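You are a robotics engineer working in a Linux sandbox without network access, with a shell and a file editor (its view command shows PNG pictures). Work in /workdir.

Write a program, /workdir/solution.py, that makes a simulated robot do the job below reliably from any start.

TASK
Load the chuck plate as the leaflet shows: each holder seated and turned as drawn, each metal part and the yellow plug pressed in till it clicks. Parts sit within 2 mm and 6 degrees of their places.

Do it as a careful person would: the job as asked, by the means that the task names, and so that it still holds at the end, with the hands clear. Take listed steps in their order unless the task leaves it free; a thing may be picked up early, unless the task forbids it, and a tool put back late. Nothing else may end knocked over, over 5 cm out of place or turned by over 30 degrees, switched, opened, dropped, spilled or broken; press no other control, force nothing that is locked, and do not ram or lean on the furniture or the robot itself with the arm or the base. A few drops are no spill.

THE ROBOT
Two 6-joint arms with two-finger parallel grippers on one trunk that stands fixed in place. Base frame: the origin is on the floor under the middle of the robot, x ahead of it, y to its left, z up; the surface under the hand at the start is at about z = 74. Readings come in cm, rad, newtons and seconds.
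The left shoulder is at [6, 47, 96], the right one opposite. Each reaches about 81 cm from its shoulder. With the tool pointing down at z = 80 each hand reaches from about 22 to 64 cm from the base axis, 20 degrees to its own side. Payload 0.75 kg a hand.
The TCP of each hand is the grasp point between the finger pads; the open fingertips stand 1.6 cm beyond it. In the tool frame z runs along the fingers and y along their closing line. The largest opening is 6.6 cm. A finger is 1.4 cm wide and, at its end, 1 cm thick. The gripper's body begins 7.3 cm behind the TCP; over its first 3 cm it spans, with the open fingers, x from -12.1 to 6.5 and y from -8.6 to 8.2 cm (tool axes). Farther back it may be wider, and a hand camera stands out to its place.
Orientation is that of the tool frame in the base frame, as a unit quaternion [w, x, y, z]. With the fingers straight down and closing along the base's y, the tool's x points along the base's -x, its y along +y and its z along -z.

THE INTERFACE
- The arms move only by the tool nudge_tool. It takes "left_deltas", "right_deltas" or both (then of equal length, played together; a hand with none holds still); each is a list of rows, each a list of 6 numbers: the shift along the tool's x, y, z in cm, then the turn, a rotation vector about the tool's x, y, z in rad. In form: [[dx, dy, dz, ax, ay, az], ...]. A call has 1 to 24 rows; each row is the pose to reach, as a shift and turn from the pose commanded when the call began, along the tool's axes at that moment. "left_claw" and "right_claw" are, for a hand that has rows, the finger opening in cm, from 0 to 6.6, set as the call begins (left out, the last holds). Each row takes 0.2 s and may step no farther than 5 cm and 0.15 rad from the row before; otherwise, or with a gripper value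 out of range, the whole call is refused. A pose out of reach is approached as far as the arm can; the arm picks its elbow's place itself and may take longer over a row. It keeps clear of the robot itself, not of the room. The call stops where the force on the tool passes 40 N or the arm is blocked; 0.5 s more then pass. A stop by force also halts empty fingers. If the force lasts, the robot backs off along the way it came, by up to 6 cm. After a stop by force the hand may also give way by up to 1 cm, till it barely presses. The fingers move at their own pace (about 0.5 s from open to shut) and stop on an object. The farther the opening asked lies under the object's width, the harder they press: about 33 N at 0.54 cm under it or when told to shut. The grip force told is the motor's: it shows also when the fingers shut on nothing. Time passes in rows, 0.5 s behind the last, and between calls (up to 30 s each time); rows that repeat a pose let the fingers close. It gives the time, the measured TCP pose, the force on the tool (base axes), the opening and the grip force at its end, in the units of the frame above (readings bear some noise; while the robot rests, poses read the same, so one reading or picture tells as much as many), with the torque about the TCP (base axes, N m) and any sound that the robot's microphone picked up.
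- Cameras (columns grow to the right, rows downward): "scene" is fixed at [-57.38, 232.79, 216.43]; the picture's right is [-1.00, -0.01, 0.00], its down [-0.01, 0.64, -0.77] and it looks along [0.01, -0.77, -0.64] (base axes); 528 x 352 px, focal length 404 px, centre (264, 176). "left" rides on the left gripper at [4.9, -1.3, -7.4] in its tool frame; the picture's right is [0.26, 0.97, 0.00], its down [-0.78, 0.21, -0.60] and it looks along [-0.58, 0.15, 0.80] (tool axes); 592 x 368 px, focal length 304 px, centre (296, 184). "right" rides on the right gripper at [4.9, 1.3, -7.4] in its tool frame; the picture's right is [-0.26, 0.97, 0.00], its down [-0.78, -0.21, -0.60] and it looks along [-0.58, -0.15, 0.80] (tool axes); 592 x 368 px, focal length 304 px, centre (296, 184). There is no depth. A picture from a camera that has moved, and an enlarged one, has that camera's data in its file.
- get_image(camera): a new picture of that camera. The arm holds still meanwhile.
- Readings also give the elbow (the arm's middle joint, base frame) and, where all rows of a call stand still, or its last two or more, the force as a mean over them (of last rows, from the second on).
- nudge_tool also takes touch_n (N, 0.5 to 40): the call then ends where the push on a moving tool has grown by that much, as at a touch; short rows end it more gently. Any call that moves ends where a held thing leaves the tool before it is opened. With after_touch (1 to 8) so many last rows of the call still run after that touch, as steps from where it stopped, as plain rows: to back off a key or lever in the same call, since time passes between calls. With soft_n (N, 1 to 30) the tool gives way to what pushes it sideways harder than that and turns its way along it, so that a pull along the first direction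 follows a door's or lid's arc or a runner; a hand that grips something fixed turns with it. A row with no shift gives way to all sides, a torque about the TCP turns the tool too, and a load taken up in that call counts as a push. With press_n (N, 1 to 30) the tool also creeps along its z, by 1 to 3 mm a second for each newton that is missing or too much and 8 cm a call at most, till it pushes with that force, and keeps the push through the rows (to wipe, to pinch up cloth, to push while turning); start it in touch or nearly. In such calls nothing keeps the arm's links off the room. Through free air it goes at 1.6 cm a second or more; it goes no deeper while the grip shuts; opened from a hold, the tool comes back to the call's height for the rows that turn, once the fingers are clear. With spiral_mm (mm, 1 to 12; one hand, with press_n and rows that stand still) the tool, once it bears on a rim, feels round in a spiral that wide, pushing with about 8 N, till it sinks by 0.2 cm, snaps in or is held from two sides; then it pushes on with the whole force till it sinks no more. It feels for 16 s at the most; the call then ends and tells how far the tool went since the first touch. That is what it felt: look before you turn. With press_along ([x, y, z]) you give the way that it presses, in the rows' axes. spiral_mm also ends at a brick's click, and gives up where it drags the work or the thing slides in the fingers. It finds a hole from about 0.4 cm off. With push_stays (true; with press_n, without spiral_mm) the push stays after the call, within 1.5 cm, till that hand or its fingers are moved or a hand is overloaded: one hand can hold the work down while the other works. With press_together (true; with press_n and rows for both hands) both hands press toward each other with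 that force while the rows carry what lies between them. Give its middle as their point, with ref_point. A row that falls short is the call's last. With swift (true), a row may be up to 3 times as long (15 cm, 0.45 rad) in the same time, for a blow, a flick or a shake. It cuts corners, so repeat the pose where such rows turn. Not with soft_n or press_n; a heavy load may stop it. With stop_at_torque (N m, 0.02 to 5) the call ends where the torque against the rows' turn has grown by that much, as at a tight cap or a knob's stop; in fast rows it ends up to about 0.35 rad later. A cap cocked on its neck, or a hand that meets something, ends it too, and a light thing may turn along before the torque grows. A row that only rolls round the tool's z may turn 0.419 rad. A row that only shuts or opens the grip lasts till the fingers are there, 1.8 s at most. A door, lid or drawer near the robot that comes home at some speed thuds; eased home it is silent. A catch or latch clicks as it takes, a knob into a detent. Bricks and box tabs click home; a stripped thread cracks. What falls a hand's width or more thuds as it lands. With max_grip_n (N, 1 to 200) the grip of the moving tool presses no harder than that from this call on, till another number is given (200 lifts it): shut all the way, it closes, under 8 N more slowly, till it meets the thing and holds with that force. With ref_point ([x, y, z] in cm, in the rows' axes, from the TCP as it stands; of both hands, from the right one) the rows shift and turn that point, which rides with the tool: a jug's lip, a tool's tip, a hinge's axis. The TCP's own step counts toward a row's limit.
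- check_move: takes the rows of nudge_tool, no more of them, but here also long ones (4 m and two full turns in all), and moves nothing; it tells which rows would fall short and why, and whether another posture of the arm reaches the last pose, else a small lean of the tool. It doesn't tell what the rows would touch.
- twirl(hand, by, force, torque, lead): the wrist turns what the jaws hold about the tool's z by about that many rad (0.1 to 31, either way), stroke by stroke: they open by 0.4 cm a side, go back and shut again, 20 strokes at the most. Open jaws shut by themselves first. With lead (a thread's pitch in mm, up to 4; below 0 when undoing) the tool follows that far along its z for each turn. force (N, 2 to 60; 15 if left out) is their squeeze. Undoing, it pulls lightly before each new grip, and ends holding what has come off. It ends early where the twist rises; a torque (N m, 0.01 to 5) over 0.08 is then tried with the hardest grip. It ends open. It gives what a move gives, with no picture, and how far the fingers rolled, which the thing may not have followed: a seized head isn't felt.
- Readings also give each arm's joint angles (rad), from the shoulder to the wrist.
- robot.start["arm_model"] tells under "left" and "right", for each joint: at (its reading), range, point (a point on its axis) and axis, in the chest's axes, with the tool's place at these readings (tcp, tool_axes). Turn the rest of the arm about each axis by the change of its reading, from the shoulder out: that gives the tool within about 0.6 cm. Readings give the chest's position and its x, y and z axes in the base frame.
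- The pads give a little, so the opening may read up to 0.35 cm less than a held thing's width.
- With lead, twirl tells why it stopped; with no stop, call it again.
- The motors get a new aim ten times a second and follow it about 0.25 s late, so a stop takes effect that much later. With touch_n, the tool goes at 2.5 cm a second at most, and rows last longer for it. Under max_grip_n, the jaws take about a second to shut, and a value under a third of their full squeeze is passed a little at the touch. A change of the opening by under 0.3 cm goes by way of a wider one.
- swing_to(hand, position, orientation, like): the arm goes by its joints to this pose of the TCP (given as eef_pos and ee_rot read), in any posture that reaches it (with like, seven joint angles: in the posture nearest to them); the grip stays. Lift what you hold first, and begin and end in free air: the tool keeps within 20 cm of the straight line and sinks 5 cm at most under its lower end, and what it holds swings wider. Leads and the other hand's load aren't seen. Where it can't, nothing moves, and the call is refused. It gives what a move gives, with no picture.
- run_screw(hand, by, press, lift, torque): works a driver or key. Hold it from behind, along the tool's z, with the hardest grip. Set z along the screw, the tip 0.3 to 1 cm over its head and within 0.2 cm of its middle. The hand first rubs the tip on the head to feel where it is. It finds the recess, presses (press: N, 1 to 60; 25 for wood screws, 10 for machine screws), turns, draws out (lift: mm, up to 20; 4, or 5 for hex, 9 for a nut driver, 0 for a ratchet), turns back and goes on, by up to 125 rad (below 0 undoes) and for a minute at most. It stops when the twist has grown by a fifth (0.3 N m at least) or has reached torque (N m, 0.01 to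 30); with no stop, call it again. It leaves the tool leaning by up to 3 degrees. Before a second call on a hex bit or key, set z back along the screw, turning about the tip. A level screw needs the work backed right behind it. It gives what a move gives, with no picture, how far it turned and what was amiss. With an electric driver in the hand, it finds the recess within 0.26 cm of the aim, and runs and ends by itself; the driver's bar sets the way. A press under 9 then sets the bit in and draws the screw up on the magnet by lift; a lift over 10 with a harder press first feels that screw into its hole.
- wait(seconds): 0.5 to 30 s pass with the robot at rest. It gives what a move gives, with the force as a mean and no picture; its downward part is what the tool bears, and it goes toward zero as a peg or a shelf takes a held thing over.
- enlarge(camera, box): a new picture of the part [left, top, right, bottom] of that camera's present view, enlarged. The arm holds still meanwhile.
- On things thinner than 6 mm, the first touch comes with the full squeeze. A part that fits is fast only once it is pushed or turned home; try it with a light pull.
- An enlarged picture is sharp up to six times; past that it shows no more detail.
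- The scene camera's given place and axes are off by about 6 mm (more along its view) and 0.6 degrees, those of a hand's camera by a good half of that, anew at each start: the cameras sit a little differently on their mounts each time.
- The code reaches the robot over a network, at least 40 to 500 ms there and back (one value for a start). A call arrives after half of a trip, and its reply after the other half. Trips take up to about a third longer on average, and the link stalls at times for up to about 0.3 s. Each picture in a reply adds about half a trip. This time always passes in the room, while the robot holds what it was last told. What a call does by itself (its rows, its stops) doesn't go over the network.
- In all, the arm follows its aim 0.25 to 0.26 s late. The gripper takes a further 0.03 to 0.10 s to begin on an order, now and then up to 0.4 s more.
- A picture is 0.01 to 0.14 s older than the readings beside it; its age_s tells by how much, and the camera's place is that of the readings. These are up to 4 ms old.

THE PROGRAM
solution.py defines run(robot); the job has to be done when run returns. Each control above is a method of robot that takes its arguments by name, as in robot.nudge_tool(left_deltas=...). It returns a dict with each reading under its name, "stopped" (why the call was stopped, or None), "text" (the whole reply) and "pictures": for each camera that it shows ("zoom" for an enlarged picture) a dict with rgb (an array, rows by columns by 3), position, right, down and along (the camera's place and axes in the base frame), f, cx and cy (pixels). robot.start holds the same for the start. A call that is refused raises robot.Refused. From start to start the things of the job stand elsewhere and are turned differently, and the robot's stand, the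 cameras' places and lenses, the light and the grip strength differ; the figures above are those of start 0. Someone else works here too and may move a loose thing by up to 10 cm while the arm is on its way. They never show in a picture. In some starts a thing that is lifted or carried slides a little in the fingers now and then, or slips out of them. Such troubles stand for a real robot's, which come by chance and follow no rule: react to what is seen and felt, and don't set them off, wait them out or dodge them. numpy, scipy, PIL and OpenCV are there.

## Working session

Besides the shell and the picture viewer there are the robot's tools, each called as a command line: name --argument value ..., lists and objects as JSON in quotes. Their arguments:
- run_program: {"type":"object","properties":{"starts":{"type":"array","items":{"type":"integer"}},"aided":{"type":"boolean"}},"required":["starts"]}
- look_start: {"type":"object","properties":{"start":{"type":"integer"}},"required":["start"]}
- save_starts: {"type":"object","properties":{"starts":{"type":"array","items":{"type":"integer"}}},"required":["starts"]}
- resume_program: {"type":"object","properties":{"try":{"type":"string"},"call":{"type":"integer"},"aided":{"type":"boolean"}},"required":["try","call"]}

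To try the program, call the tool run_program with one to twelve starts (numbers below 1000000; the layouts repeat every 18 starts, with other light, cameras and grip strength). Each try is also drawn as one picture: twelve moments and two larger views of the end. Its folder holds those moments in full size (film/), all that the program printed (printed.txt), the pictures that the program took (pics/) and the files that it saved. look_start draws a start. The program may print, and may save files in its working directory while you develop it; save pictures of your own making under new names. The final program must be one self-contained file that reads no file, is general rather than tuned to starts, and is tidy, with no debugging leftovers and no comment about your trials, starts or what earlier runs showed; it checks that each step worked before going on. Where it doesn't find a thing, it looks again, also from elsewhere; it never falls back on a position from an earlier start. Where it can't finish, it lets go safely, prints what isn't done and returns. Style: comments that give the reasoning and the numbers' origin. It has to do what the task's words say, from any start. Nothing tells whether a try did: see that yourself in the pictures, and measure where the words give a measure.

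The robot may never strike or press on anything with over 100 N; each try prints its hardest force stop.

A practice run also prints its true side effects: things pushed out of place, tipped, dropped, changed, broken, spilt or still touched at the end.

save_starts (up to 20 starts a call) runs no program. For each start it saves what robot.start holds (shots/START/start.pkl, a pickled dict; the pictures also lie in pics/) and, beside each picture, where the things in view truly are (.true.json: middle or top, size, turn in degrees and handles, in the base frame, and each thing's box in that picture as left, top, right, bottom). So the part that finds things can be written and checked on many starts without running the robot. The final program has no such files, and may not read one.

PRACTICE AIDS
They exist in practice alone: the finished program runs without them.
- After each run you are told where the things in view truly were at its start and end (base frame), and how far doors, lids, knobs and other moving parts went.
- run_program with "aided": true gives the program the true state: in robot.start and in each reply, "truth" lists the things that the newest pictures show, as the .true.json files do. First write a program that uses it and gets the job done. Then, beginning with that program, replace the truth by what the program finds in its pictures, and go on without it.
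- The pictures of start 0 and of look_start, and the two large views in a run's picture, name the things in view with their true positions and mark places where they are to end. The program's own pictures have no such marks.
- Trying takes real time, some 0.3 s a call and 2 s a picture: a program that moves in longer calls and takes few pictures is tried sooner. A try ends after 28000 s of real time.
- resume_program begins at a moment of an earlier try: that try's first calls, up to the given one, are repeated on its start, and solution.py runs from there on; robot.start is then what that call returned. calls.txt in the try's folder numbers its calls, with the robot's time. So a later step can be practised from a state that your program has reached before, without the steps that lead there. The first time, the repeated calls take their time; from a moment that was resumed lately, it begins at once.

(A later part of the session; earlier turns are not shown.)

```bash
cd /workdir && cat src/a_geom.py src/b_shapes.py src/c_arm.py
```

```text
"""Loads the chuck plate as its leaflet shows.

The leaflet's steps: a holder into each of chucks 1, 2 and 4, that in chuck 2 across the others;
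the slit block, the comb and the punch into these holders; the yellow plug into chuck 3.

The arms' readings are degrees off, while the parts have about a millimetre of play.  So the board
with the plate serves as the yardstick: in each picture of a hand's camera its edges tell where
the camera truly is, and a model of the arm's errors carries that over to the next moves.  The
loose things are found by their edges too, on the table as well as in the fingers.

The work goes in rounds: plan one thing's way from how all things now lie, look, grip, look, carry,
line up by sight, lower by feel, press till it clicks, let go, look.  A step that fails ends its
round, and the next one begins from what is then seen.
"""
import collections
import contextlib
import functools
import itertools

import cv2
import numpy as np
from scipy.sparse.csgraph import dijkstra
from scipy.spatial import ConvexHull
from scipy.spatial.distance import cdist
from scipy.spatial.transform import Rotation

# ----------------------------------------------------------------------------------------------
# Poses.  A pose is a 4 x 4 matrix, or a stack of them; lengths are in cm and angles in rad.
# ----------------------------------------------------------------------------------------------

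EX, EY, EZ = np.eye(3)
DEG = np.pi / 180


def norm(v):
    return np.linalg.norm(v, axis=-1)


def unit(v):
    return v / np.maximum(norm(v), 1e-9)[..., None]


def turn(vector):
    vector = np.array(vector, float)
    return Rotation.from_rotvec(vector.reshape(-1, 3)).as_matrix().reshape(vector.shape + (3,))


def about(axis, angle):
    """Rodrigues' formula, for one axis and any number of angles."""
    cross, angle = np.cross(np.eye(3), axis), np.asarray(angle)[..., None, None]
    return np.eye(3) + np.sin(angle) * cross + (1 - np.cos(angle)) * (cross @ cross)


def turn_of(matrix):
    return Rotation.from_matrix(matrix.reshape(-1, 3, 3)).as_rotvec().reshape(matrix.shape[:-1])


def pose(place=(0, 0, 0), axes=np.eye(3)):
    T = np.zeros(np.broadcast_shapes(np.shape(place)[:-1], axes.shape[:-2]) + (4, 4))
    T[..., :3, :3], T[..., :3, 3], T[..., 3, 3] = axes, place, 1
    return T


def inverse(T):
    return np.linalg.inv(T)


def carry(T, points):
    """Points of a frame as they lie in the outer one: one set for each pose of a stack."""
    return points @ np.swapaxes(T[..., :3, :3], -1, -2) + (
        T[..., None, :3, 3] if np.ndim(points) > 1 else T[..., :3, 3])


def stepped(T, step):
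    """T shifted by step[:3] and turned about its own origin by step[3:], in the outer axes."""
    return pose(T[..., :3, 3] + step[..., :3], turn(step[..., 3:]) @ T[..., :3, :3])


def step_between(A, B):
    """The step for which stepped(A, step) is B."""
    return np.concatenate([B[..., :3, 3] - A[..., :3, 3],
                           turn_of(B[..., :3, :3] @ np.swapaxes(A[..., :3, :3], -1, -2))], -1)


def raised(T, height):
    return pose(np.multiply.outer(height, EZ)) @ T


def drawn_back(T, length):
    """A tool's pose, drawn back along its fingers."""
    return T @ pose(np.multiply.outer(length, -EZ))


def doubt(shift, degrees, axes=np.eye(3)):
    """The covariance of a step, from its standard deviations along and about the given axes."""
    scale = np.kron(np.eye(2), axes) * np.r_[np.broadcast_to(shift, 3),
                                             np.broadcast_to(degrees, 3) * DEG]
    return scale @ scale.T


def grid(*spans):
    return np.array(list(itertools.product(*spans)), float)


def yaws(span=360, step=15):
    return about(EZ, np.arange(0, span, step) * DEG)


# ----------------------------------------------------------------------------------------------
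# Shapes.  The kit's sizes were measured in enlarged pictures, with the plate (37 x 11.6 cm) as
# the scale.  Where the things stand is found anew in every run.
# ----------------------------------------------------------------------------------------------

def box(x, y, z):
    """Corners of a box.  Each side is a pair (from, to), or a half width."""
    return grid(*[(-side, side) if np.isscalar(side) else side for side in (x, y, z)])


def ring(radius, z, count=24):
    angle = np.arange(count) * 2 * np.pi / count
    return np.c_[radius * np.cos(angle), radius * np.sin(angle), np.full(count, float(z))]


def octagon(x, y, cut, heights):
    """Corners of an upright block with half widths x and y whose corners are cut off."""
    return np.vstack([box(x, y - cut, heights), box(x - cut, y, heights)])


def half_turned(points):
    return [points, points * [-1, -1, 1]]


def quarter_turned(points):
    return [points @ about(EZ, k * np.pi / 2) for k in range(4)]


def creases(corners):
    """The edges of a convex solid: their ends, and the normals of the faces that meet there."""
    hull = ConvexHull(corners)
    for k, neighbours in enumerate(hull.neighbors):
        for m in neighbours[neighbours > k]:
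            one, other = hull.equations[[k, m], :3]
            if one @ other < 0.9999:
                yield *corners[np.intersect1d(hull.simplices[k], hull.simplices[m])], one, other


def skin(corner_sets, spacing):
    """Points on convex solids, for tests of clearance: their corners, and so many more that no
    spot of their faces is farther than `spacing` from one.
    """
    spots = []
    for corners in corner_sets:
        for triangle in corners[ConvexHull(corners).simplices]:
            n = int(norm(triangle - np.roll(triangle, 1, 0)).max() / spacing * 2) + 1
            shares = [(i, j, n - i - j) for i in range(n + 1) for j in range(n + 1 - i)]
            spots.append(np.array(shares) @ triangle / n)
    spots, points = np.vstack(spots), [*np.unique(np.vstack(corner_sets), axis=0)]
    away = cdist(spots, points).min(1)
    while away.max() > spacing:
        points.append(spots[away.argmax()])
        away = np.minimum(away, norm(spots - points[-1]))
    return np.array(points)


def inside(columns, low, high):
    """The numbers of the points that lie in a box.  For speed, the points come as columns."""
    some = np.nonzero((columns[2] > float(low[2])) & (columns[2] < float(high[2])))[0]
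    for k in (0, 1):
        values = columns[k, some]
        some = some[(values > float(low[k])) & (values < float(high[k]))]
    return some


class Solids:
    """Convex solids, each held as the planes that bound it."""

    def __init__(self, corner_sets):
        self.corners = [np.asarray(c, float) for c in corner_sets]
        self.planes = [np.unique(ConvexHull(c).equations.round(5), axis=0).astype(np.float32)
                       for c in self.corners]
        self.low = np.array([c.min(0) for c in self.corners])
        self.high = np.array([c.max(0) for c in self.corners])
        self.bounds = box(*zip(self.low.min(0), self.high.max(0)))

    def entry(self, eye, points, swell=-0.03):
        """At what share of the way from the eye to each point a solid is met; 1 if none is.

        The solids are shrunk a little unless told otherwise, so that none hides its own edges.
        """
        rays = (points - eye).astype(np.float32)
        middles, radii = (self.low + self.high) / 2 - eye, norm(self.high - self.low) / 2 + swell
        near = (middles ** 2).sum(1) - np.maximum(unit(rays) @ middles.T, 0) ** 2 < radii ** 2
        share = np.ones(len(points), np.float32)
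        for k in np.nonzero(near.any(0))[0]:
            some, planes = np.nonzero(near[:, k])[0], self.planes[k]
            slope = planes[:, :3] @ rays[some].T + 1e-9
            cut = (swell - planes[:, :3] @ eye - planes[:, 3])[:, None] / slope
            enter = np.where(slope < 0, cut, 0).max(0, initial=0)
            leave = np.where(slope > 0, cut, 1).min(0, initial=1)
            share[some] = np.minimum(share[some], np.where(enter < leave, enter, 1))
        return share

    def gaps(self, columns, within):
        """Each point's distance from the solids (a lower bound; below 0 inside), up to `within`."""
        gaps = np.full(columns.shape[1], within, np.float32)
        for planes, low, high in zip(self.planes, self.low, self.high):
            some = inside(columns, low - within, high + within)
            heights = planes[:, :3] @ columns[:, some] + planes[:, 3:]
            gaps[some] = np.minimum(gaps[some], heights.max(0))
        return gaps


class Shape:
    """The edges that a thing shows in a picture, and the solids that hide what lies behind it.

    Each edge point keeps its direction and the normals of the two faces that meet there.  An
    edge between two facets of a round body shows only as the body's outline.
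    """

    def __init__(self, spacing):
        self.spacing = spacing
        self.rows, self.pieces, self.sketches = [], [], {}

    def edge(self, a, b, one, other, piece=-1):
        length = norm(b - a)
        count = max(1, round(min(length / self.spacing, 12 + length / 0.8)))
        for share in (np.arange(count) + 0.5) / count:
            self.rows.append(np.r_[a + share * (b - a), (b - a) / length, one, other,
                                   length / count, piece])

    def mark(self, loop, normal):
        """An outline drawn on a face, such as a screw's head or the rim of a hole."""
        for a, b in zip(loop, np.roll(loop, 1, axis=0)):
            self.edge(a, b, normal, normal)

    def disc(self, middle, normal, radius, count):
        across = unit(np.cross(normal, [0.3, 0.5, 0.7]))
        axes = np.c_[across, np.cross(normal, across), normal]
        # The polygon's sides are sampled in their middles, which are to lie on the circle.
        self.mark(ring(radius / np.cos(np.pi / count), 0, count) @ axes.T + middle, normal)

    def solid(self, corners):
        for a, b, one, other in creases(corners):
            self.edge(a, b, one, other, len(self.pieces))
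        self.pieces.append(corners)

    def lathe(self, *profile):
        """A convex round piece about the z axis, from pairs of radius and height."""
        self.solid(np.vstack([ring(radius, z) for radius, z in profile]))

    def finish(self):
        self.solids, rows = Solids(self.pieces), np.array(self.rows)
        for k, planes in enumerate(self.solids.planes):
            # No edge shows inside another piece, nor where two pieces join in one flat face.
            heights = rows[:, :3] @ planes[:, :3].T + planes[:, 3]
            flush = np.maximum(rows[:, 6:9] @ planes[:, :3].T, rows[:, 9:12] @ planes[:, :3].T)
            seam = ((heights > -0.01) & (flush > 0.999)).any(1) & (heights.max(1) < 0.01)
            rows = rows[~(seam | (heights.max(1) < -0.01)) | np.isin(rows[:, 13], (k, -1))]
        self.points, self.tangents, self.one, self.other = np.split(rows[:, :12], 4, axis=1)
        self.lengths = rows[:, 12]
        self.outline_only = ((self.one * self.other).sum(1) > 0.9) & (rows[:, 13] >= 0)
        self.corners = np.vstack(self.pieces)[ConvexHull(np.vstack(self.pieces)).vertices]
        return self

    def showing(self, eye):
        """The numbers of the edge points that the thing itself does not hide from the eye."""
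        rays = eye - self.points
        one, other = (rays * self.one).sum(1) > 0, (rays * self.other).sum(1) > 0
        some = np.nonzero(np.where(self.outline_only, one != other, one | other))[0]
        return some[self.solids.entry(eye, self.points[some]) >= 1]

    def sketch(self, eyes, count):
        """For each eye, a count of evenly spread edge points that show, and the length each
        stands for.  Searches ask often, so they are kept, in steps of about ten degrees.
        """
        keys = [(count, *way) for way in np.round(unit(eyes) * 6).tolist()]
        for key in set(keys) - self.sketches.keys():
            way = unit(np.array(key[1:]) + 0.01)
            some = self.showing(way * norm(eyes[0]))
            lengths = np.cumsum(self.lengths[some] * norm(np.cross(self.tangents[some], way)))
            picked = np.searchsorted(lengths, (np.arange(count) + 0.5) / count * lengths[-1])
            self.sketches[key] = some[picked], lengths[-1] / count
        return map(np.array, zip(*map(self.sketches.get, keys)))


# All poses are kept in the board's frame: its origin lies on the board under the plate's middle,
# x points away from the orange strip, y from chuck 4 to chuck 1, and z up.
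BOARD_X, BOARD_Y, TABLE_Z = (-8.7, 21.3), (-32.0, 28.0), -1.0
CHUCKS = {number: np.array([0.8, 22.5 - 9.0 * number, 5.2]) for number in (1, 2, 3, 4)}
RACK_HOLES = [np.array([15.8, y, 4.8]) for y in (4.5, 13.5, 22.5)]
STAND_HOLE = np.array([0.3, -27.0, 2.2])
BORES = np.array([*CHUCKS.values(), *RACK_HOLES, STAND_HOLE])


def board_shape():
    """Rounded edges are drawn along the middle of the rounding, up to 0.5 mm inside the faces."""
    shape = Shape(0.35)
    shape.solid(box(BOARD_X, BOARD_Y, (TABLE_Z, 0)))
    shape.solid(octagon(5.78, 18.48, 0.55, (0, 1.56)))                          # plate
    shape.mark(box((-5.42, -3.21), 17.5, (1.6, 1.6))[[0, 2, 6, 4]], EZ)         # orange strip
    prism = np.vstack([box((1.87, 2.79), 0.244, (0, 0.28)), box((1.87, 2.79), 0.1, (0, 0.556))])
    for top in CHUCKS.values():
        shape.solid(octagon(3.47, 3.47, 0.46, (-3.64, -0.01)) + top)
        shape.disc(top, EZ, 1.09, 20)
        shape.disc(top - 0.02 * EZ, EZ, 0.99, 20)
        for corners, screw in zip(quarter_turned(prism), quarter_turned(np.array([2.9, 1.35, 0]))):
            shape.solid(corners + top)
            shape.disc(screw + top, EZ, 0.23, 8)
    shape.solid(box((12.83, 18.77), (0.53, 26.47), (0, 4.75)))                  # rack
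    shape.solid(box((-2.17, 2.77), (-29.47, -24.53), (0, 2.15)))                # the plug's stand
    for hole in RACK_HOLES + [STAND_HOLE]:
        shape.disc(hole - 0.04 * EZ, EZ, 1.05, 16)
    return shape.finish()


def leaflet_shape():
    """An A3 board that leans back; the origin lies under the middle of its lower edge."""
    shape = Shape(1.0)
    shape.solid(np.vstack([box((0, 0.4), 21, (0, 0)), box((13.4, 13.8), 21, (26.5, 26.5))]))
    return shape.finish()


# The loose things have their origin in the middle of their outer box and z up as they are fitted.
# Their x is the way across the holder's slot, y the way along it.

def holder_shape():
    shape = Shape(0.22)
    shape.solid(box(2.48, 2.48, (0.12, 2.6)))
    for jaw, cheek in zip(half_turned(box((1.33, 2.48), 2.48, (2.6, 4.98))),
                          half_turned(box(2.0, (2.48, 2.8), (1.24, 3.76)))):
        shape.solid(jaw)
        shape.solid(cheek)
    for side in (-1, 1):
        shape.edge(*box((2.48 * side,) * 2, 2.48, (2.6, 2.6))[[0, 2]], side * EX, side * EX)
        for other in (-1, 1):
            for radius in (0.375, 0.19):                                        # brass rings
                shape.disc(np.array([2.53 * side, 1.3 * other, 3.95]), side * EX, radius, 10)
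< truncated lines 338-461 >
... robot.start["arm_model"]; the third of
# its seven joints is fixed and left out.  The wrist is kept bent one way, so that each pose has
# one posture and no move passes the straight wrist, where the forearm would spin.
# ----------------------------------------------------------------------------------------------

UPPER_ARM, FOREARM, HAND = np.array([5.96, 0, 30.0]), 30.0, 19.97
JOINT_AXES = np.array([EZ, EY, EY, EZ, EY, EZ])
# The ranges less a margin for the commands' lead, with elbow and wrist never quite stretched.
JOINTS_LOW = np.array([-2.0, -1.6, 0.42, -2.4, 0.17, -2.95])
JOINTS_HIGH = np.array([2.0, 1.18, 2.7, 2.4, 2.08, 2.95])
OPEN, SQUEEZE = 6.6, 0.8    # the fingers press their hardest from 0.54 cm under a thing's width
BOARD_HEIGHT = 75.0         # the task's table height of 74, and the board's thickness


class Stuck(Exception):
    """A step could not be done as planned."""


class Stopped(Stuck):
    """A move ended before its last row."""


@contextlib.contextmanager
def reported(kind=Stuck):
    """Trouble of this kind ends the block and is printed, but goes no further."""
    try:
        yield
    except kind as trouble:
        print(trouble)


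def links(q):
    """The frames of the six joints and of the tool, in the shoulder's frame."""
    frames, T = [], pose()
    for k, reach in enumerate((0 * EZ, 0 * EZ, UPPER_ARM, 0 * EZ, FOREARM * EZ, 0 * EZ)):
        T = T @ pose(reach, about(JOINT_AXES[k], q[..., k]))
        frames.append(T)
    return frames + [T @ pose(HAND * EZ)]


def joints_for(T):
    """The joint angles that put the tool at T in the shoulder's frame; NaN beyond its reach."""
    wrist = T[..., :3, 3] - HAND * T[..., :3, 2]
    upper, kink = norm(UPPER_ARM), np.arctan2(UPPER_ARM[0], UPPER_ARM[2])
    bend = (norm(wrist) ** 2 - upper ** 2 - FOREARM ** 2) / (2 * upper * FOREARM)
    elbow = np.arccos(np.clip(bend, -1, 1))
    swing = np.arctan2(wrist[..., 1], wrist[..., 0])
    lean = (np.arctan2(norm(wrist[..., :2]), wrist[..., 2])
            - np.arctan2(FOREARM * np.sin(elbow), upper + FOREARM * np.cos(elbow)))
    M = about(EY, -lean - elbow) @ about(EZ, -swing) @ T[..., :3, :3]
    q = np.stack([swing, lean - kink, elbow + kink, np.arctan2(M[..., 1, 2], M[..., 0, 2]),
                  np.arccos(np.clip(M[..., 2, 2], -1, 1)),
                  np.arctan2(M[..., 2, 1], -M[..., 2, 0])], -1)
    return np.where(np.abs(bend)[..., None] <= 1, q, np.nan)


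def jacobians(q):
    """How the elbow, the wrist and the pads move, in m for each rad of each joint."""
    frames = links(q)
    axes = np.stack([T[..., :3, :3] @ axis for T, axis in zip(frames, JOINT_AXES)], -2)
    origins = np.stack([T[..., :3, 3] for T in frames[:6]], -2)
    return [np.cross(axes, T[..., None, :3, 3] - origins) * (np.arange(6) < joints)[:, None] / 100
            for T, joints in ((frames[2], 2), (frames[4], 3), (drawn_back(frames[6], -PAD), 6))]


def levers(q):
    """The lever, in units of 50 cm, with which the hand's weight bears on each joint."""
    _, wrist, pads = jacobians(q)
    return -(0.43 * wrist + 0.57 * pads)[..., 2] / 0.5


def moments(q, force):
    """The moments on the joints, in N m, of the arm's own weight and of a force at the pads.

    The arm weighs like 8 N at the elbow, 8 N at the wrist and 3.5 N at the pads.
    """
    elbow, wrist, pads = jacobians(q)
    return -(7.9 * elbow + 7.9 * wrist + 3.5 * pads)[..., 2], (pads @ force[..., None])[..., 0]


# Measured from how far the readings trail the commands.  The motors make up for only a part of
# the arm's own weight, and the shoulder's gear has so much friction under load that it cannot
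# lift against more than STALL, though it holds and lowers much more.
STIFFNESS = np.array([260, 260, 230, 50, 42, 50])               # N m / rad
UNBALANCED = np.array([0, 0.72, 0.53, 0.55, 0.3, 0])            # share of the own weight
FRICTION = np.array([0.15, 0.3, 0.3, 0.14, 0.18, 0.16]) * DEG
FRICTION_SHARE = np.array([0, 0.36, 0.1, 0.05, 0.05, 0])        # of the moment on the joint
STALL = 11.5                                                    # N m


def burden(q, weight):
    """The moment on the shoulder, as a share of what it can lift."""
    return sum(moments(q, np.multiply.outer(weight, -EZ)))[..., 1] / STALL


def trail(q, force, ways):
    """How far each joint trails its command; `ways` tells, from -1 to 1, which way it moves."""
    own, outer = moments(q, force)
    band = FRICTION + FRICTION_SHARE * np.abs(own + outer) / STIFFNESS
    return ways * band - (UNBALANCED * own + outer) / STIFFNESS


# The gripper in the tool's frame, as the task gives it and as the other hand's camera shows it.
# A finger's y counts from its pad.
FINGER = [np.vstack([box((-0.4, 0.7), (0, 0.3), (1.65, 1.65)), box((-0.8, 0.9), (0, 1), (0.6, 0.6)),
                     box((-2.1, 1.7), (0.4, 2.5), (-3, -3))]),
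          np.vstack([box((-2.1, 1.7), (0.4, 2.5), (-3, -3)), box(2.8, (0.6, 2.6), (-4.4, -4.4)),
                     box(2.2, (0.6, 2.6), (-7.3, -7.3))])]
PALM = [box(3.0, 8.6, (-10.0, -7.3)), box((-12.1, -4), 2.8, (-14.0, -9.0)),
        box((3, 6.5), 2.6, (-9.6, -6.9)), box((-4.5, 3), 3.5, (-22.0, -10.0))]
FINGER_SOLIDS, PALM_SOLIDS = Solids(FINGER), Solids(PALM)
FOREARM_SOLIDS = Solids([box(3.5, 4.0, (-3.0, FOREARM + 3))])
FINGER_SKIN, FOREARM_SKIN = skin(FINGER, 0.7), skin(FOREARM_SOLIDS.corners, 4.0)
# The palm's front comes close over the tops of tall parts, so its points lie closer together.
PALM_SKIN = np.vstack([[point for point in skin(PALM, 0.85) if point[2] > -9.7],
                       [point for point in skin(PALM, 1.8) if point[2] <= -9.7]])


def finger_frames(opening):
    """The second finger is the first one's mirror image."""
    return [np.diag([1.0, side, 1, 1]) @ pose(EY * opening / 2) for side in (1, -1)]


def read_pose(reply, side):
    w, x, y, z = reply[side + '_ee_rot']
    return pose(reply[side + '_eef_pos'], Rotation.from_quat([x, y, z, w]).as_matrix())


def camera_pose(picture):
    axes = np.c_[picture['right'], picture['down'], picture['along']]
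    return pose(picture['position'], Rotation.from_matrix(axes).as_matrix())


class Arm:
    """One arm, and what has been learnt about where its readings are wrong.

    The tool truly lies millimetres and degrees from where it is read.  Each picture of the board
    tells where the camera truly is, and a Kalman filter puts that down to five causes, six
    numbers each: the shoulder's place against the board, an offset of each joint, its sag under
    the hand's weight, its play (which is forgotten as the joint moves on), and the camera's seat.
    """

    SHOULDER, OFFSET, SAG, PLAY, SEAT = (slice(6 * k, 6 * k + 6) for k in range(5))
    PLAY_SIZE = 0.15 * DEG

    def __init__(self, robot, side):
        start = robot.start
        self.robot, self.side = robot, side
        self.shoulder = pose(np.add(start['chest position'], start['arm_model'][side]['point'][1]))
        self.seat = inverse(read_pose(start, side)) @ camera_pose(start['pictures'][side])
        self.guess = pose(-BOARD_HEIGHT * EZ)       # of the base frame's pose in the board's
        self.load, self.held = None, None           # the thing held, and its pose before the camera
        self.gripped = OPEN                         # the width of what was gripped last
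        self.taught = False
        self.strength = 0.96                        # the burden that it is trusted to lift
        self.errors = np.zeros(30)
        # The task gives the errors' sizes: 2 to 6 degrees at the tool, 3.5 mm and 0.35 degrees at
        # the camera's seat.  Shoulder and elbow move the tool by millimetres, so they err less.
        self.spread = np.diag(np.r_[2, 2, 0.3, np.array([0.15, 0.15, 3, 1, 1, 1, 2, 2, 3]) * DEG,
                                    np.array([0, 1, 1, 3, 3, 0]) * DEG + 1e-4, [self.PLAY_SIZE] * 6,
                                    [0.3] * 3, [0.3 * DEG] * 3] ** 2)
        self.q = None
        self.note(start)
        self.rebase()

    def note(self, reply):
        self.opening = reply[self.side + '_gripper_width']
        q = joints_for(inverse(self.shoulder) @ read_pose(reply, self.side))
        if self.q is not None:
            self.forget_play(np.exp(-np.abs(q - self.q) / 0.3))
        self.q = q

    def rebase(self):
        """At the start and after a stop, the command is known only to lie near the reading."""
        self.wanted, self.push, self.command_doubt = self.q, np.zeros(3), 25.0
        self.command = links(self.q + 0.5 * trail(self.q, -self.weight * EZ, 0))[6]

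    @property
    def weight(self):
        return self.load.kind.weight if self.load else 0.0

    def forget_play(self, kept):
        keep = np.ones(30)
        keep[self.PLAY] = kept
        self.errors = keep * self.errors
        self.spread *= np.outer(keep, keep)
        self.spread += np.diag(1 - keep ** 2) * self.PLAY_SIZE ** 2

    def mount(self, errors=None):
        """The shoulder's frame in the board's."""
        errors = self.errors if errors is None else errors
        return stepped(self.guess @ self.shoulder, errors[..., self.SHOULDER])

    @property
    def base(self):
        return self.mount() @ inverse(self.shoulder)

    def joint_errors(self, q, errors):
        return errors[..., self.OFFSET] + errors[..., self.PLAY] + errors[..., self.SAG] * levers(q)

    @property
    def posture(self):
        """The true joint angles.  All planning is done in these."""
        return self.q + self.joint_errors(self.q, self.errors)

    @property
    def aim(self):
        """The posture that the arm was last told to take."""
        return self.wanted + self.joint_errors(self.wanted, self.errors)

    @property
    def tool(self):
        return self.tool_at(self.posture)

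    @property
    def eye(self):
        """The camera's pose in the tool's frame."""
        return stepped(self.seat, self.errors[self.SEAT])

    @property
    def in_hand(self):
        return self.eye @ self.held

    def tool_at(self, posture):
        return self.mount() @ links(posture)[6]

    def posture_for(self, T):
        return joints_for(inverse(self.mount()) @ T)

    def leeway(self, postures):
        """How far, in rad, each posture is from the nearest limit; below 0 if it cannot be had."""
        read = postures - self.errors[self.OFFSET]
        return np.nan_to_num(np.minimum(read - JOINTS_LOW, JOINTS_HIGH - read).min(-1), nan=-1)

    def camera_model(self):
        """The camera's pose, and how it changes with each of the errors."""
        errors = self.errors + np.vstack([np.zeros(30), 1e-4 * np.eye(30)])
        cameras = (self.mount(errors) @ links(self.q + self.joint_errors(self.q, errors))[6]
                   @ stepped(self.seat, errors[:, self.SEAT]))
        return cameras[0], step_between(cameras[0], cameras[1:]).T / 1e-4

    def camera(self):
        """Where the camera is expected, and the covariance of that."""
        camera, slope = self.camera_model()
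        return camera, slope @ self.spread @ slope.T

    def learn(self, camera, covariance):
        before, self.taught = self.errors, True
        for _ in range(3):                  # degrees of error are too much for one linear step
            expected, slope = self.camera_model()
            gain = self.spread @ slope.T @ inverse(slope @ self.spread @ slope.T + covariance)
            self.errors = before + gain @ (step_between(expected, camera)
                                           + slope @ (self.errors - before))
        self.spread = self.spread - gain @ slope @ self.spread
        self.spread = (self.spread + self.spread.T) / 2

    def fingers(self):
        return [(FINGER_SOLIDS, self.tool @ frame) for frame in finger_frames(self.opening)]

    def parts(self, posture=None):
        """The solids of the hand and the forearm, each with its pose."""
        frames = [self.mount() @ T for T in links(self.posture if posture is None else posture)]
        return [(PALM_SOLIDS, frames[6]), (FOREARM_SOLIDS, frames[2])] + [
            (FINGER_SOLIDS, frames[6] @ frame) for frame in finger_frames(self.opening)]

    def skin(self, postures, opening):
        """Points on the fingers, and on the rest of the arm, for each of the postures."""
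        frames = [self.mount() @ T for T in links(postures)]
        fingers = np.vstack([carry(frame, FINGER_SKIN) for frame in finger_frames(opening)])
        return carry(frames[6], fingers), np.concatenate(
            [carry(frames[6], PALM_SKIN), carry(frames[2], FOREARM_SKIN)], -2)

    def nudge(self, postures, rest=0, claw=None, push=None):
        """Passes through the postures, one a row, and stands for `rest` rows at the end.

        Each command leads its joint by the sag and the friction to be expected, and by what it
        takes to exert `push` (in N; given, even as zero, whenever the hand may touch something).
        Rows count from the last command, so that is kept track of; and after a free move, what
        the joints trail by beyond expectation corrects it.
        """
        wanted = postures - self.joint_errors(postures, self.errors)
        ways = [np.zeros(6)]
        for step in np.diff(np.vstack([self.q, wanted]), axis=0):
            ways.append(np.clip(ways[-1] + step / (0.08 * DEG), -1, 1))
        # The push changes gradually over the rows.
        before, self.push = self.push, np.zeros(3) if push is None else push
        pushes = np.linspace(before, self.push, len(wanted) + 1)[1:]
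        force = -self.weight * EZ - pushes @ self.mount()[:3, :3]
        trails = trail(wanted, force, np.array(ways[1:]))
        rows = step_between(pose(), inverse(self.command) @ links(wanted + trails)[6])
        # A change of the lead can make the first step longer than a row may be.
        first = int(max(norm(rows[0, :3]) / 4.5, norm(rows[0, 3:]) / 0.14)) + 1
        rows = np.vstack([np.outer(np.arange(1, first) / first, rows[0]), rows, *rows[[-1] * rest]])
        order = {self.side + '_deltas': rows[:24].round(5).tolist()}
        if claw is not None:
            order[self.side + '_claw'] = float(claw)
        try:
            reply = self.robot.nudge_tool(**order)
        except self.robot.Refused as refusal:
            raise Stuck(f'the {self.side} arm refused a move: {refusal}') from None
        self.note(reply)
        self.wanted, self.command = wanted[-1], self.command @ stepped(pose(), rows[:24][-1])
        surprise = step_between(self.command, links(self.q + trails[-1])[6])
        if reply['stopped']:
            self.rebase()
        elif push is None and norm(surprise[:3]) < 1.5 + self.command_doubt / 10:
            gain = self.command_doubt / (self.command_doubt + 1)
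            self.command, self.command_doubt = stepped(self.command, gain * surprise), gain + 0.15
        elif push is None:                  # one large surprise may be a touch, but not a series
            self.command_doubt += 15
        return reply
```

```bash
cd /workdir && cat src/h_job.py
```

```text
# ----------------------------------------------------------------------------------------------
# The job.
# ----------------------------------------------------------------------------------------------

class Goal:
    """A place that the leaflet shows filled, and all the poses in which a thing fills it."""

    def __init__(self, kind, chuck, quarter_turns=0):
        self.kind, self.chuck = kind, chuck
        seat = pose(CHUCKS[chuck], about(EZ, quarter_turns * np.pi / 2))
        if kind in SEATS:
            self.holder, self.pose = None, raised(seat, SEATS[kind])
        else:
            self.holder = next(goal for goal in HOLDER_GOALS if goal.chuck == chuck)
            self.pose = in_holder(kind, self.holder.pose)
        self.poses = self.pose @ pose(axes=yaws(360, 30 if kind is PLUG else 180))

    def holds(self, thing):
        """Whether the thing looks to be here.  A single look can be 5 mm off along its line of
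        sight; that the thing is truly home has to be felt and heard as it goes in.
        """
        shift, angle = difference(self.pose, thing.pose)
        if self.kind is PLUG:
            angle = np.arccos(min(thing.pose[2, 2], 1))
        return thing.kind is self.kind and shift < 0.7 and angle < 8 * DEG


# The leaflet's steps: the holders, with the one in chuck 2 across the others; the parts; the plug.
HOLDER_GOALS = [Goal(HOLDER, 1), Goal(HOLDER, 2, quarter_turns=1), Goal(HOLDER, 4)]
STEPS = [HOLDER_GOALS, [Goal(SLIT_BLOCK, 1), Goal(COMB, 2), Goal(PUNCH, 4)], [Goal(PLUG, 3)]]
GOALS = sum(STEPS, [])
# Seven things with up to four legs each, and rounds to spare; a kind that keeps failing is left.
MOST_ROUNDS, MOST_SETBACKS = 45, 9
# A part can land on a holder's cheeks, 1.16 cm short of its seat; nothing else stops that low.
LAST_EDGE = 0.9
CATCH = 12                  # N; the push at which a catch mostly takes


def mouth_of(kind, site):
    """How high over a site a thing enters its bore or slot; 0 if it is just set down there."""
    in_bore = site[2, 2] > 0.99 and norm((BORES - site[:3, 3])[:, :2]).min() < 0.3
    return in_bore * (kind.foot - SEATS[kind] if kind in SEATS else SLOT_RIM - SLOT_FLOOR)


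def entered(thing, sites):
    """Whether a thing with a catch is in at a site already, and has only to be pushed home."""
    steps = step_between(sites, thing.pose)
    near = (norm(steps[..., :3]) < 1.3) & (norm(steps[..., 3:]) < 16 * DEG)
    return near & (thing.kind is not HOLDER)


def lies(site):
    return abs(site[2, 2]) < 0.5


def has_slid(arm, leg):
    """Whether the load sits so far from the leg's grasp that the hand may lack room at its site."""
    shift, angle = difference(inverse(leg.grasp), arm.in_hand)
    return shift > 0.5 or angle > 6 * DEG


def between_pads(kind, T, width):
    """A thing's pose in the tool's frame, once the pads have squared and centred it."""
    axis, _, low, high = max((face for face in kind.faces if face[1] == width),
                             key=lambda face: abs(T[1, :3] @ face[0]))
    axis = T[:3, :3] @ axis
    T = pose(PAD * EZ, turn(np.cross(axis, EY) * np.sign(axis[1]))) @ pose(-PAD * EZ) @ T
    return pose(-carry(T, (low + high) / 2) * EY) @ T


class Job:
    def __init__(self, robot):
        self.cell = Cell(robot)
        self.reached = set()                        # the goals at which a thing has gone home
        self.fitted = {}                            # for those that still hold one, that thing
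        self.banned = []                            # grasps that failed, each with its arm
        self.setbacks = collections.Counter()       # for each kind
        self.taken_at = None                        # the tool's pose at the last grip

    # -- knowing where things are --------------------------------------------------------------

    def missing(self):
        kinds = [thing.kind for thing in self.cell.things]
        return [kind for kind in KINDS for _ in range(kind.count - kinds.count(kind))]

    def loose(self):
        return [thing for thing in self.cell.things if thing not in self.fitted.values()]

    def note_fitted(self):
        """A thing that is home sits more exactly than any look can tell."""
        self.fitted = {goal: thing for goal in self.reached for thing in self.cell.things
                       if goal.holds(thing)}
        for goal, thing in self.fitted.items():
            thing.pose = goal.pose

    def confirm(self, shots):
        """Strikes off each thing whose place the shots show plainly, but without it."""
        cell = self.cell
        for thing in cell.standing([cell.board, cell.leaflet]):
            before = thing.pose
            if cell.refit(thing, shots, doubt(0.15, 1), [9] if thing in self.loose() else []):
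                if len(shots) == 1 and difference(before, thing.pose)[0] < 0.5:
                    thing.pose = before             # a glance is no better than what was known
            elif thing.seen > 25 and thing.found < 0.45 * thing.seen:
                print(cell.lose(thing, 'is no longer where it was'))
        self.note_fitted()

    def search(self, shots, middle, reach):
        """Surveys the field within `reach` of `middle`, and looks there for all that is missing."""
        cell, spots = self.cell, grid(np.arange(*FIELD_X), np.arange(*FIELD_Y), [0])
        spots = spots[norm((spots - middle)[:, :2]) < reach]
        whole = np.isinf(reach)
        arms = np.repeat(cell.arms, 6) if whole else [cell.nearer_arm(middle)] * 4
        cell.survey(spots[(spots % (4 if whole else 2) == 0).all(1)] + 2 * EZ, shots, arms)
        self.confirm(shots)
        if cell.leaflet is None:
            cell.leaflet = Search(shots, cell.standing()).leaflet(leaflet_shape())
        found = Search(shots, cell.standing()).things(self.missing(), spots)
        cell.things += found
        for thing in found:
            if thing.kind is SLIT_BLOCK:
                self.tell_ends(thing, shots)

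    def tell_ends(self, block, shots):
        """The slit block's outline is the same upside down, so its slits have to be seen."""
        cell, close_ups = self.cell, []
        for _ in range(5):
            screens = screens_of(cell.standing([block]))
            upper, lower = sum(slit_marks(shot, block.pose, screens) for shot in shots + close_ups)
            # A fair view of the slits gives 0.0005 or more, and a plain half a twentieth of that.
            if max(upper, lower) > 2e-4 + 5 * min(upper, lower):
                break
            cell.survey(slit_faces(block.pose)[:, :, ::6, ::8].reshape(-1, 3), close_ups,
                        [cell.nearer_arm(block.pose[:3, 3])], (18, 30), steepness=(25, 80))
        if lower > upper:
            block.pose = block.pose @ pose(axes=about(EX, np.pi))

    def take_stock(self, shots=()):
        """Finds what is missing: first round where a thing was lost, then all over, twice."""
        cell, shots = self.cell, list(shots)
        if self.missing() and cell.lost_at is not None:
            self.search(shots, cell.lost_at, 15)    # others move a thing by 10 cm at most
        for _ in range(2):
            if self.missing() or cell.leaflet is None:
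                self.search(shots, np.zeros(3), np.inf)
        cell.lost_at, cell.surveyed = None, True

    # -- taking and placing --------------------------------------------------------------------

    def sight(self, arm, thing):
        cell = self.cell
        shot = cell.look(arm)
        if not cell.refit(thing, [shot], doubt(0.15, 1)):
            raise cell.lose(thing, 'is not where it was')
        return shot

    def withdraw(self, arm, width):
        """Takes all force off the arm, opens the hand and draws it back."""
        arm.load = None
        arm.nudge(np.array([arm.posture] * 2), push=np.zeros(3))
        arm.nudge(arm.aim[None], 3, claw=opening_for(width), push=np.zeros(3))
        self.cell.glide(arm, drawn_back(arm.tool, BACK_OFF))

    def take(self, thing, leg):
        cell, arm, planned = self.cell, leg.arm, thing.pose
        cell.travel(cell.other(arm), PARKED)
        cell.travel(arm, arm.posture_for(drawn_back(planned @ leg.grasp, BACK_OFF)),
                    claw=opening_for(leg.width))
        self.confirm([self.sight(arm, thing)])
        shift, angle = difference(planned, thing.pose)
        if not cell.surveyed or shift > 0.8 or angle > 10 * DEG:
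            raise Stuck(f'things have moved near the {thing.kind.name}')
        try:
            cell.glide(arm, drawn_back(thing.pose @ leg.grasp, 2.5))
            self.sight(arm, thing)
            for _ in range(2):
                cell.glide(arm, thing.pose @ leg.grasp)
                if norm(step_between(thing.pose @ leg.grasp, arm.tool)[:3]) < 0.25:
                    break
            # That squeezes as hard as shutting would, but cannot shoot a slipping thing away.
            arm.nudge(arm.aim[None], 4, claw=leg.width - SQUEEZE, push=np.zeros(3))
            # The pads give by 0.35 cm at most, and a skew grasp reads wider.
            if not -0.45 < arm.opening - leg.width < 0.9:
                raise cell.lose(thing, 'was not gripped')
        except Stuck:
            self.banned.append((arm, planned @ leg.grasp))
            self.withdraw(arm, leg.width)
            raise
        arm.gripped, self.taken_at = leg.width, arm.tool
        in_hand = between_pads(thing.kind, inverse(arm.tool) @ thing.pose, leg.width)
        arm.held = inverse(arm.eye) @ in_hand

    def carry_to(self, arm, *poses, **options):
        self.cell.glide(arm, *(poses @ inverse(arm.in_hand)), **options)

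    def line_up(self, arm, leg, height):
        """Corrects by sight till the load's lower end is within a millimetre or so of its aim,
        which is at a height over the leg's site.
        """
        at, tip = raised(leg.site, height), pose(-arm.load.kind.foot * EZ)
        for _ in range(3):
            self.carry_to(arm, at)
            self.check_hold(arm, leg)
            error = step_between(at @ tip, arm.load.pose @ tip)
            if norm(error[:2]) < 0.13 and abs(error[2]) < 0.4 and norm(error[3:]) < 2 * DEG:
                break

    def check_hold(self, arm, leg):
        shot = self.cell.look(arm)
        if has_slid(arm, leg):
            raise Stuck(f'the {arm.load.kind.name} has slid in the fingers')
        if leg.use == MAKESHIFT and not shot.saw_load:
            raise Stuck(f'the {arm.load.kind.name} cannot be made out in the hand')

    def sink(self, arm, site, most):
        """Lowers the load in short steps.

        The soft arm strays by a millimetre or two as it sinks, and a part has less play than that
        between the holder's cheeks.  So each step is aimed off by what the readings tell, and a
        load that lands on an edge is rubbed round lightly till it drops in.  Only once it is past
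        all edges is it pushed, harder each time that it sinks no more, to a click or `most` N.
        """
        cell, clicks = self.cell, self.cell.clicks
        error, lead, push, rubs = (arm.tool @ arm.in_hand - site)[:3, 3], np.zeros(3), 0, 0
        reach = site[:3, 3] - drawn_back(arm.tool, HAND)[:3, 3]
        while push <= most and rubs < 5 and not (cell.clicks > clicks and error[2] < 0.25):
            rubbing = push > 0 and error[2] > LAST_EDGE
            asides = lead + (0.1 + 0.08 * rubs) * (site[:3, :3] @ np.c_[EY, EX, -EY, -EX, 0 * EX]).T
            asides = asides if rubbing else lead[None]
            # Steering is left to the wrist, whose friction is the least.
            aims = stepped(raised(site, max(error[2] - (0.2 if rubbing else 0.5), 0)),
                           np.c_[asides, np.cross(reach, asides) / (reach @ reach)])
            self.carry_to(arm, *aims, push=-push * EZ, pace=0.15 if rubbing else 0.25)
            before, error = error, (arm.tool @ arm.in_hand - site)[:3, 3]
            stalled = error[2] > before[2] - 0.15
            if error[2] > LAST_EDGE:
                lead = np.clip(lead - 0.6 * error * [1, 1, 0], -0.4, 0.4)
                push, rubs = 3 * stalled, rubs + stalled
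            else:
                lead, push = np.zeros(3), push + 4 * stalled
            if cell.clicks > clicks:
                most = min(most, CATCH)             # it is home, whatever the readings say

    def lower(self, arm, tool):
        """Lowers the hand gently towards a pose below it till the load rests, however it hangs."""
        heights = [np.inf, np.inf, (arm.tool - tool)[2, 3]]
        while -1 < heights[-1] < heights[-3] - 0.4:
            self.cell.glide(arm, raised(tool, heights[-1] - 0.8), push=-3 * EZ)
            heights.append((arm.tool - tool)[2, 3])
        arm.load.pose = arm.tool @ arm.in_hand

    def place(self, arm, leg):
        """Brings the load onto or into a site; tells whether its catch clicked, if it has one."""
        cell, thing, site, clicks = self.cell, arm.load, leg.site, self.cell.clicks
        if lies(site):
            cell.travel(arm, arm.posture_for(raised(site @ leg.grasp, LIFT)))
            cell.look(arm)
            self.lower(arm, site @ leg.grasp)
            return True
        mouth, in_it = mouth_of(thing.kind, site), entered(thing, site)
        clicking = mouth > 0 and thing.kind is not HOLDER
        if not in_it:
            cell.travel(arm, arm.posture_for(raised(site, mouth + 2.8) @ inverse(arm.in_hand)))
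            self.check_hold(arm, leg)
        for attempt in range(4):
            height = (thing.pose - site)[2, 3]
            # Every other try goes on from where the last one ended, with what a look has told.
            if height > mouth + 0.3 or attempt % 2 == 0 and height > 0.3 and not in_it:
                self.line_up(arm, leg, mouth + 0.7)
            with reported(Stopped):
                self.sink(arm, site, CATCH + 16 if clicking else 8)
            cell.look(arm)
            in_it = False
            home = not clicking or cell.clicks > clicks
            # A holder that is not square on its chuck's prisms stands 0.5 cm high.
            down = (thing.pose - site)[2, 3] < (0.3 if mouth and not clicking else 0.6)
            if down and (home or attempt):
                return home
        raise Stuck(f'the {thing.kind.name} would not go into its place')

    def release(self, arm, thing):
        self.withdraw(arm, arm.gripped)
        self.sight(arm, thing)

    def put_down(self, arm):
        """Sets the load down: on a free place, else where it was taken, else where it is."""
        thing, sites = arm.load, stopovers(arm.load, self.cell.standing())[0]
        for _ in range(3):
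            for leg in Plan(self.cell, thing, sites, direct=True).legs:
                sites = sites[norm((sites - leg.site)[:, :3, 3]) > 5]
                with reported():
                    self.place(arm, leg)
                    self.release(arm, thing)
            if not arm.load:
                return
        with reported():
            self.cell.travel(arm, arm.posture_for(raised(self.taken_at, LIFT)))
        self.lower(arm, raised(arm.tool, TABLE_Z - arm.tool[2, 3]))
        self.release(arm, thing)

    # -- the order of things -------------------------------------------------------------------

    def plan(self, thing, goals, direct=False):
        sites = np.vstack([goal.poses for goal in goals])
        if entered(thing, sites).any():
            sites = sites[entered(thing, sites)]
        return Plan(self.cell, thing, sites, self.banned, direct)

    def with_room_made(self, plan):
        """The plan; or one that first takes a neighbour away, if that makes it much easier."""
        cell, thing = self.cell, plan.thing
        for other in self.loose() if plan.cost > 7 * LEG else ():
            if 0 < norm((other.pose - thing.pose)[:3, 3]) < 14:     # the hand is 17 cm wide
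                cell.things.remove(other)
                without = Plan(cell, thing, plan.goals, self.banned)
                cell.things.append(other)
                if without.cost < plan.cost - 2.5 * LEG:
                    sites = stopovers(other, cell.standing([other]))[0]
                    sites = sites[norm((sites - thing.pose)[:, :3, 3]) > 20]
                    aside = Plan(cell, other, sites, self.banned)
                    if aside.legs:
                        return aside
        return plan

    def next_plan(self):
        """A plan for a thing of the leaflet's earliest step that can be worked on; or None."""
        for step in STEPS:
            goals = [goal for goal in step if goal not in self.fitted
                     and (goal.holder is None or goal.holder in self.fitted)
                     and self.setbacks[goal.kind] < MOST_SETBACKS]
            things = [thing for thing in self.loose()
                      if any(goal.kind is thing.kind for goal in goals)]
            plans = {(thing, goal): self.plan(thing, [goal], direct=True)
                     for thing in things for goal in goals if goal.kind is thing.kind}
            if step is HOLDER_GOALS and plans:
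                # The holders are alike, so they are dealt out as suits the arms best, and those
                # that are easy to get go first, which makes room for the others.
                deal = min((list(zip(things, order)) for order in itertools.permutations(goals)),
                           key=lambda pairs: sum(min(plans[pair].cost, 14) for pair in pairs))
                plan = min((plans[pair] for pair in deal), key=lambda plan: plan.cost)
                if plan.cost < 2.5 * LEG:
                    return plan
                things.sort(key=lambda thing: thing.pose[0, 3])
            elif plans:
                # Each part that is fitted stands in the way of the next, so the hardest goes first.
                things = [thing for thing, _ in sorted(plans, key=lambda pair: -plans[pair].cost)]
            for thing in things:
                its_goals = [goal for goal in goals if goal.kind is thing.kind]
                plan = self.with_room_made(self.plan(thing, its_goals))
                if plan.legs:
                    return plan

    def deliver(self, arm, plan):
        """Carries the load to the end of the plan's first leg; tells whether it went home there."""
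        cell, thing, leg = self.cell, plan.thing, plan.legs[0]
        if not (leg.last and entered(thing, leg.site)):
            cell.glide(arm, raised(arm.tool, LIFT))
            cell.look(arm)
        for _ in range(4):
            if has_slid(arm, leg):
                legs = Plan(cell, thing, plan.goals, self.banned).legs
                if not legs and not lies(leg.site):
                    raise Stuck(f'the {thing.kind.name} sits too badly in the hand')
                leg = legs[0] if legs else leg
            with reported():
                return self.place(arm, leg)
            if not arm.load:
                break
        raise Stuck(f'the {thing.kind.name} has not reached its place')

    def carry_out(self, plan):
        """Does a plan's first leg.  What follows is planned anew from how the thing then lies."""
        thing, leg = plan.thing, plan.legs[0]
        arm, home = leg.arm, False
        ends = [(arm, thing.pose @ leg.grasp), (arm, leg.site @ leg.grasp)]
        # What has left its goal has to be felt going home anew.
        self.reached = {goal for goal in self.reached
                        if goal in self.fitted or goal.kind is not thing.kind}
        self.take(thing, leg)
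        if leg.use == DRAG:
            with reported():
                self.cell.glide(arm, leg.site @ leg.grasp, push=np.zeros(3))
                home = True
            thing.pose = arm.tool @ inverse(leg.grasp)
        else:
            try:
                arm.load = thing
                home = self.deliver(arm, plan)
            except Stuck:
                self.banned += ends if arm.load else []
                raise
        self.reached |= {goal for goal in GOALS if home and goal.holds(thing)}
        self.release(arm, thing)
        if not home:
            self.banned.append(ends[1])
            raise Stuck(f'the {thing.kind.name} has not gone home')

    def inspect(self):
        """Looks over the plate with both hands; tells whether all that was fitted still sits."""
        cell, shots, count = self.cell, [], len(self.fitted)
        if count:
            cell.survey(np.vstack([carry(thing.pose, thing.shape.points[::12])
                                   for thing in self.fitted.values()]), shots, cell.arms, (22, 34),
                        steepness=(35, 70))
            self.confirm(shots)
        return len(self.fitted) == count

    def work(self):
        cell = self.cell
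        self.take_stock([cell.find_board()])
        for _ in range(MOST_ROUNDS):
            plan = None
            try:
                for arm in cell.arms:
                    if arm.load:
                        self.put_down(arm)
                if not cell.surveyed:
                    self.take_stock()
                self.note_fitted()
                plan = self.next_plan()
                if plan:
                    self.carry_out(plan)
                elif self.inspect():
                    return
            except Stuck as trouble:
                print(trouble)
                self.setbacks[plan and plan.thing.kind] += 1

    def finish(self):
        """Lets go of any load, takes the hands out of the way and tells what is not done."""
        for arm in self.cell.arms:
            if arm.load:
                with reported():
                    self.put_down(arm)
            with reported():
                self.cell.travel(arm, PARKED)
        undone = [f'the {goal.kind.name} at chuck {goal.chuck}'
                  for goal in GOALS if goal not in self.fitted]
        print('Not done: ' + ', '.join(undone) if undone else 'The chuck plate is loaded.')


def run(robot):
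    job = Job(robot)
    try:
        with reported():
            job.work()
    finally:
        job.finish()
```

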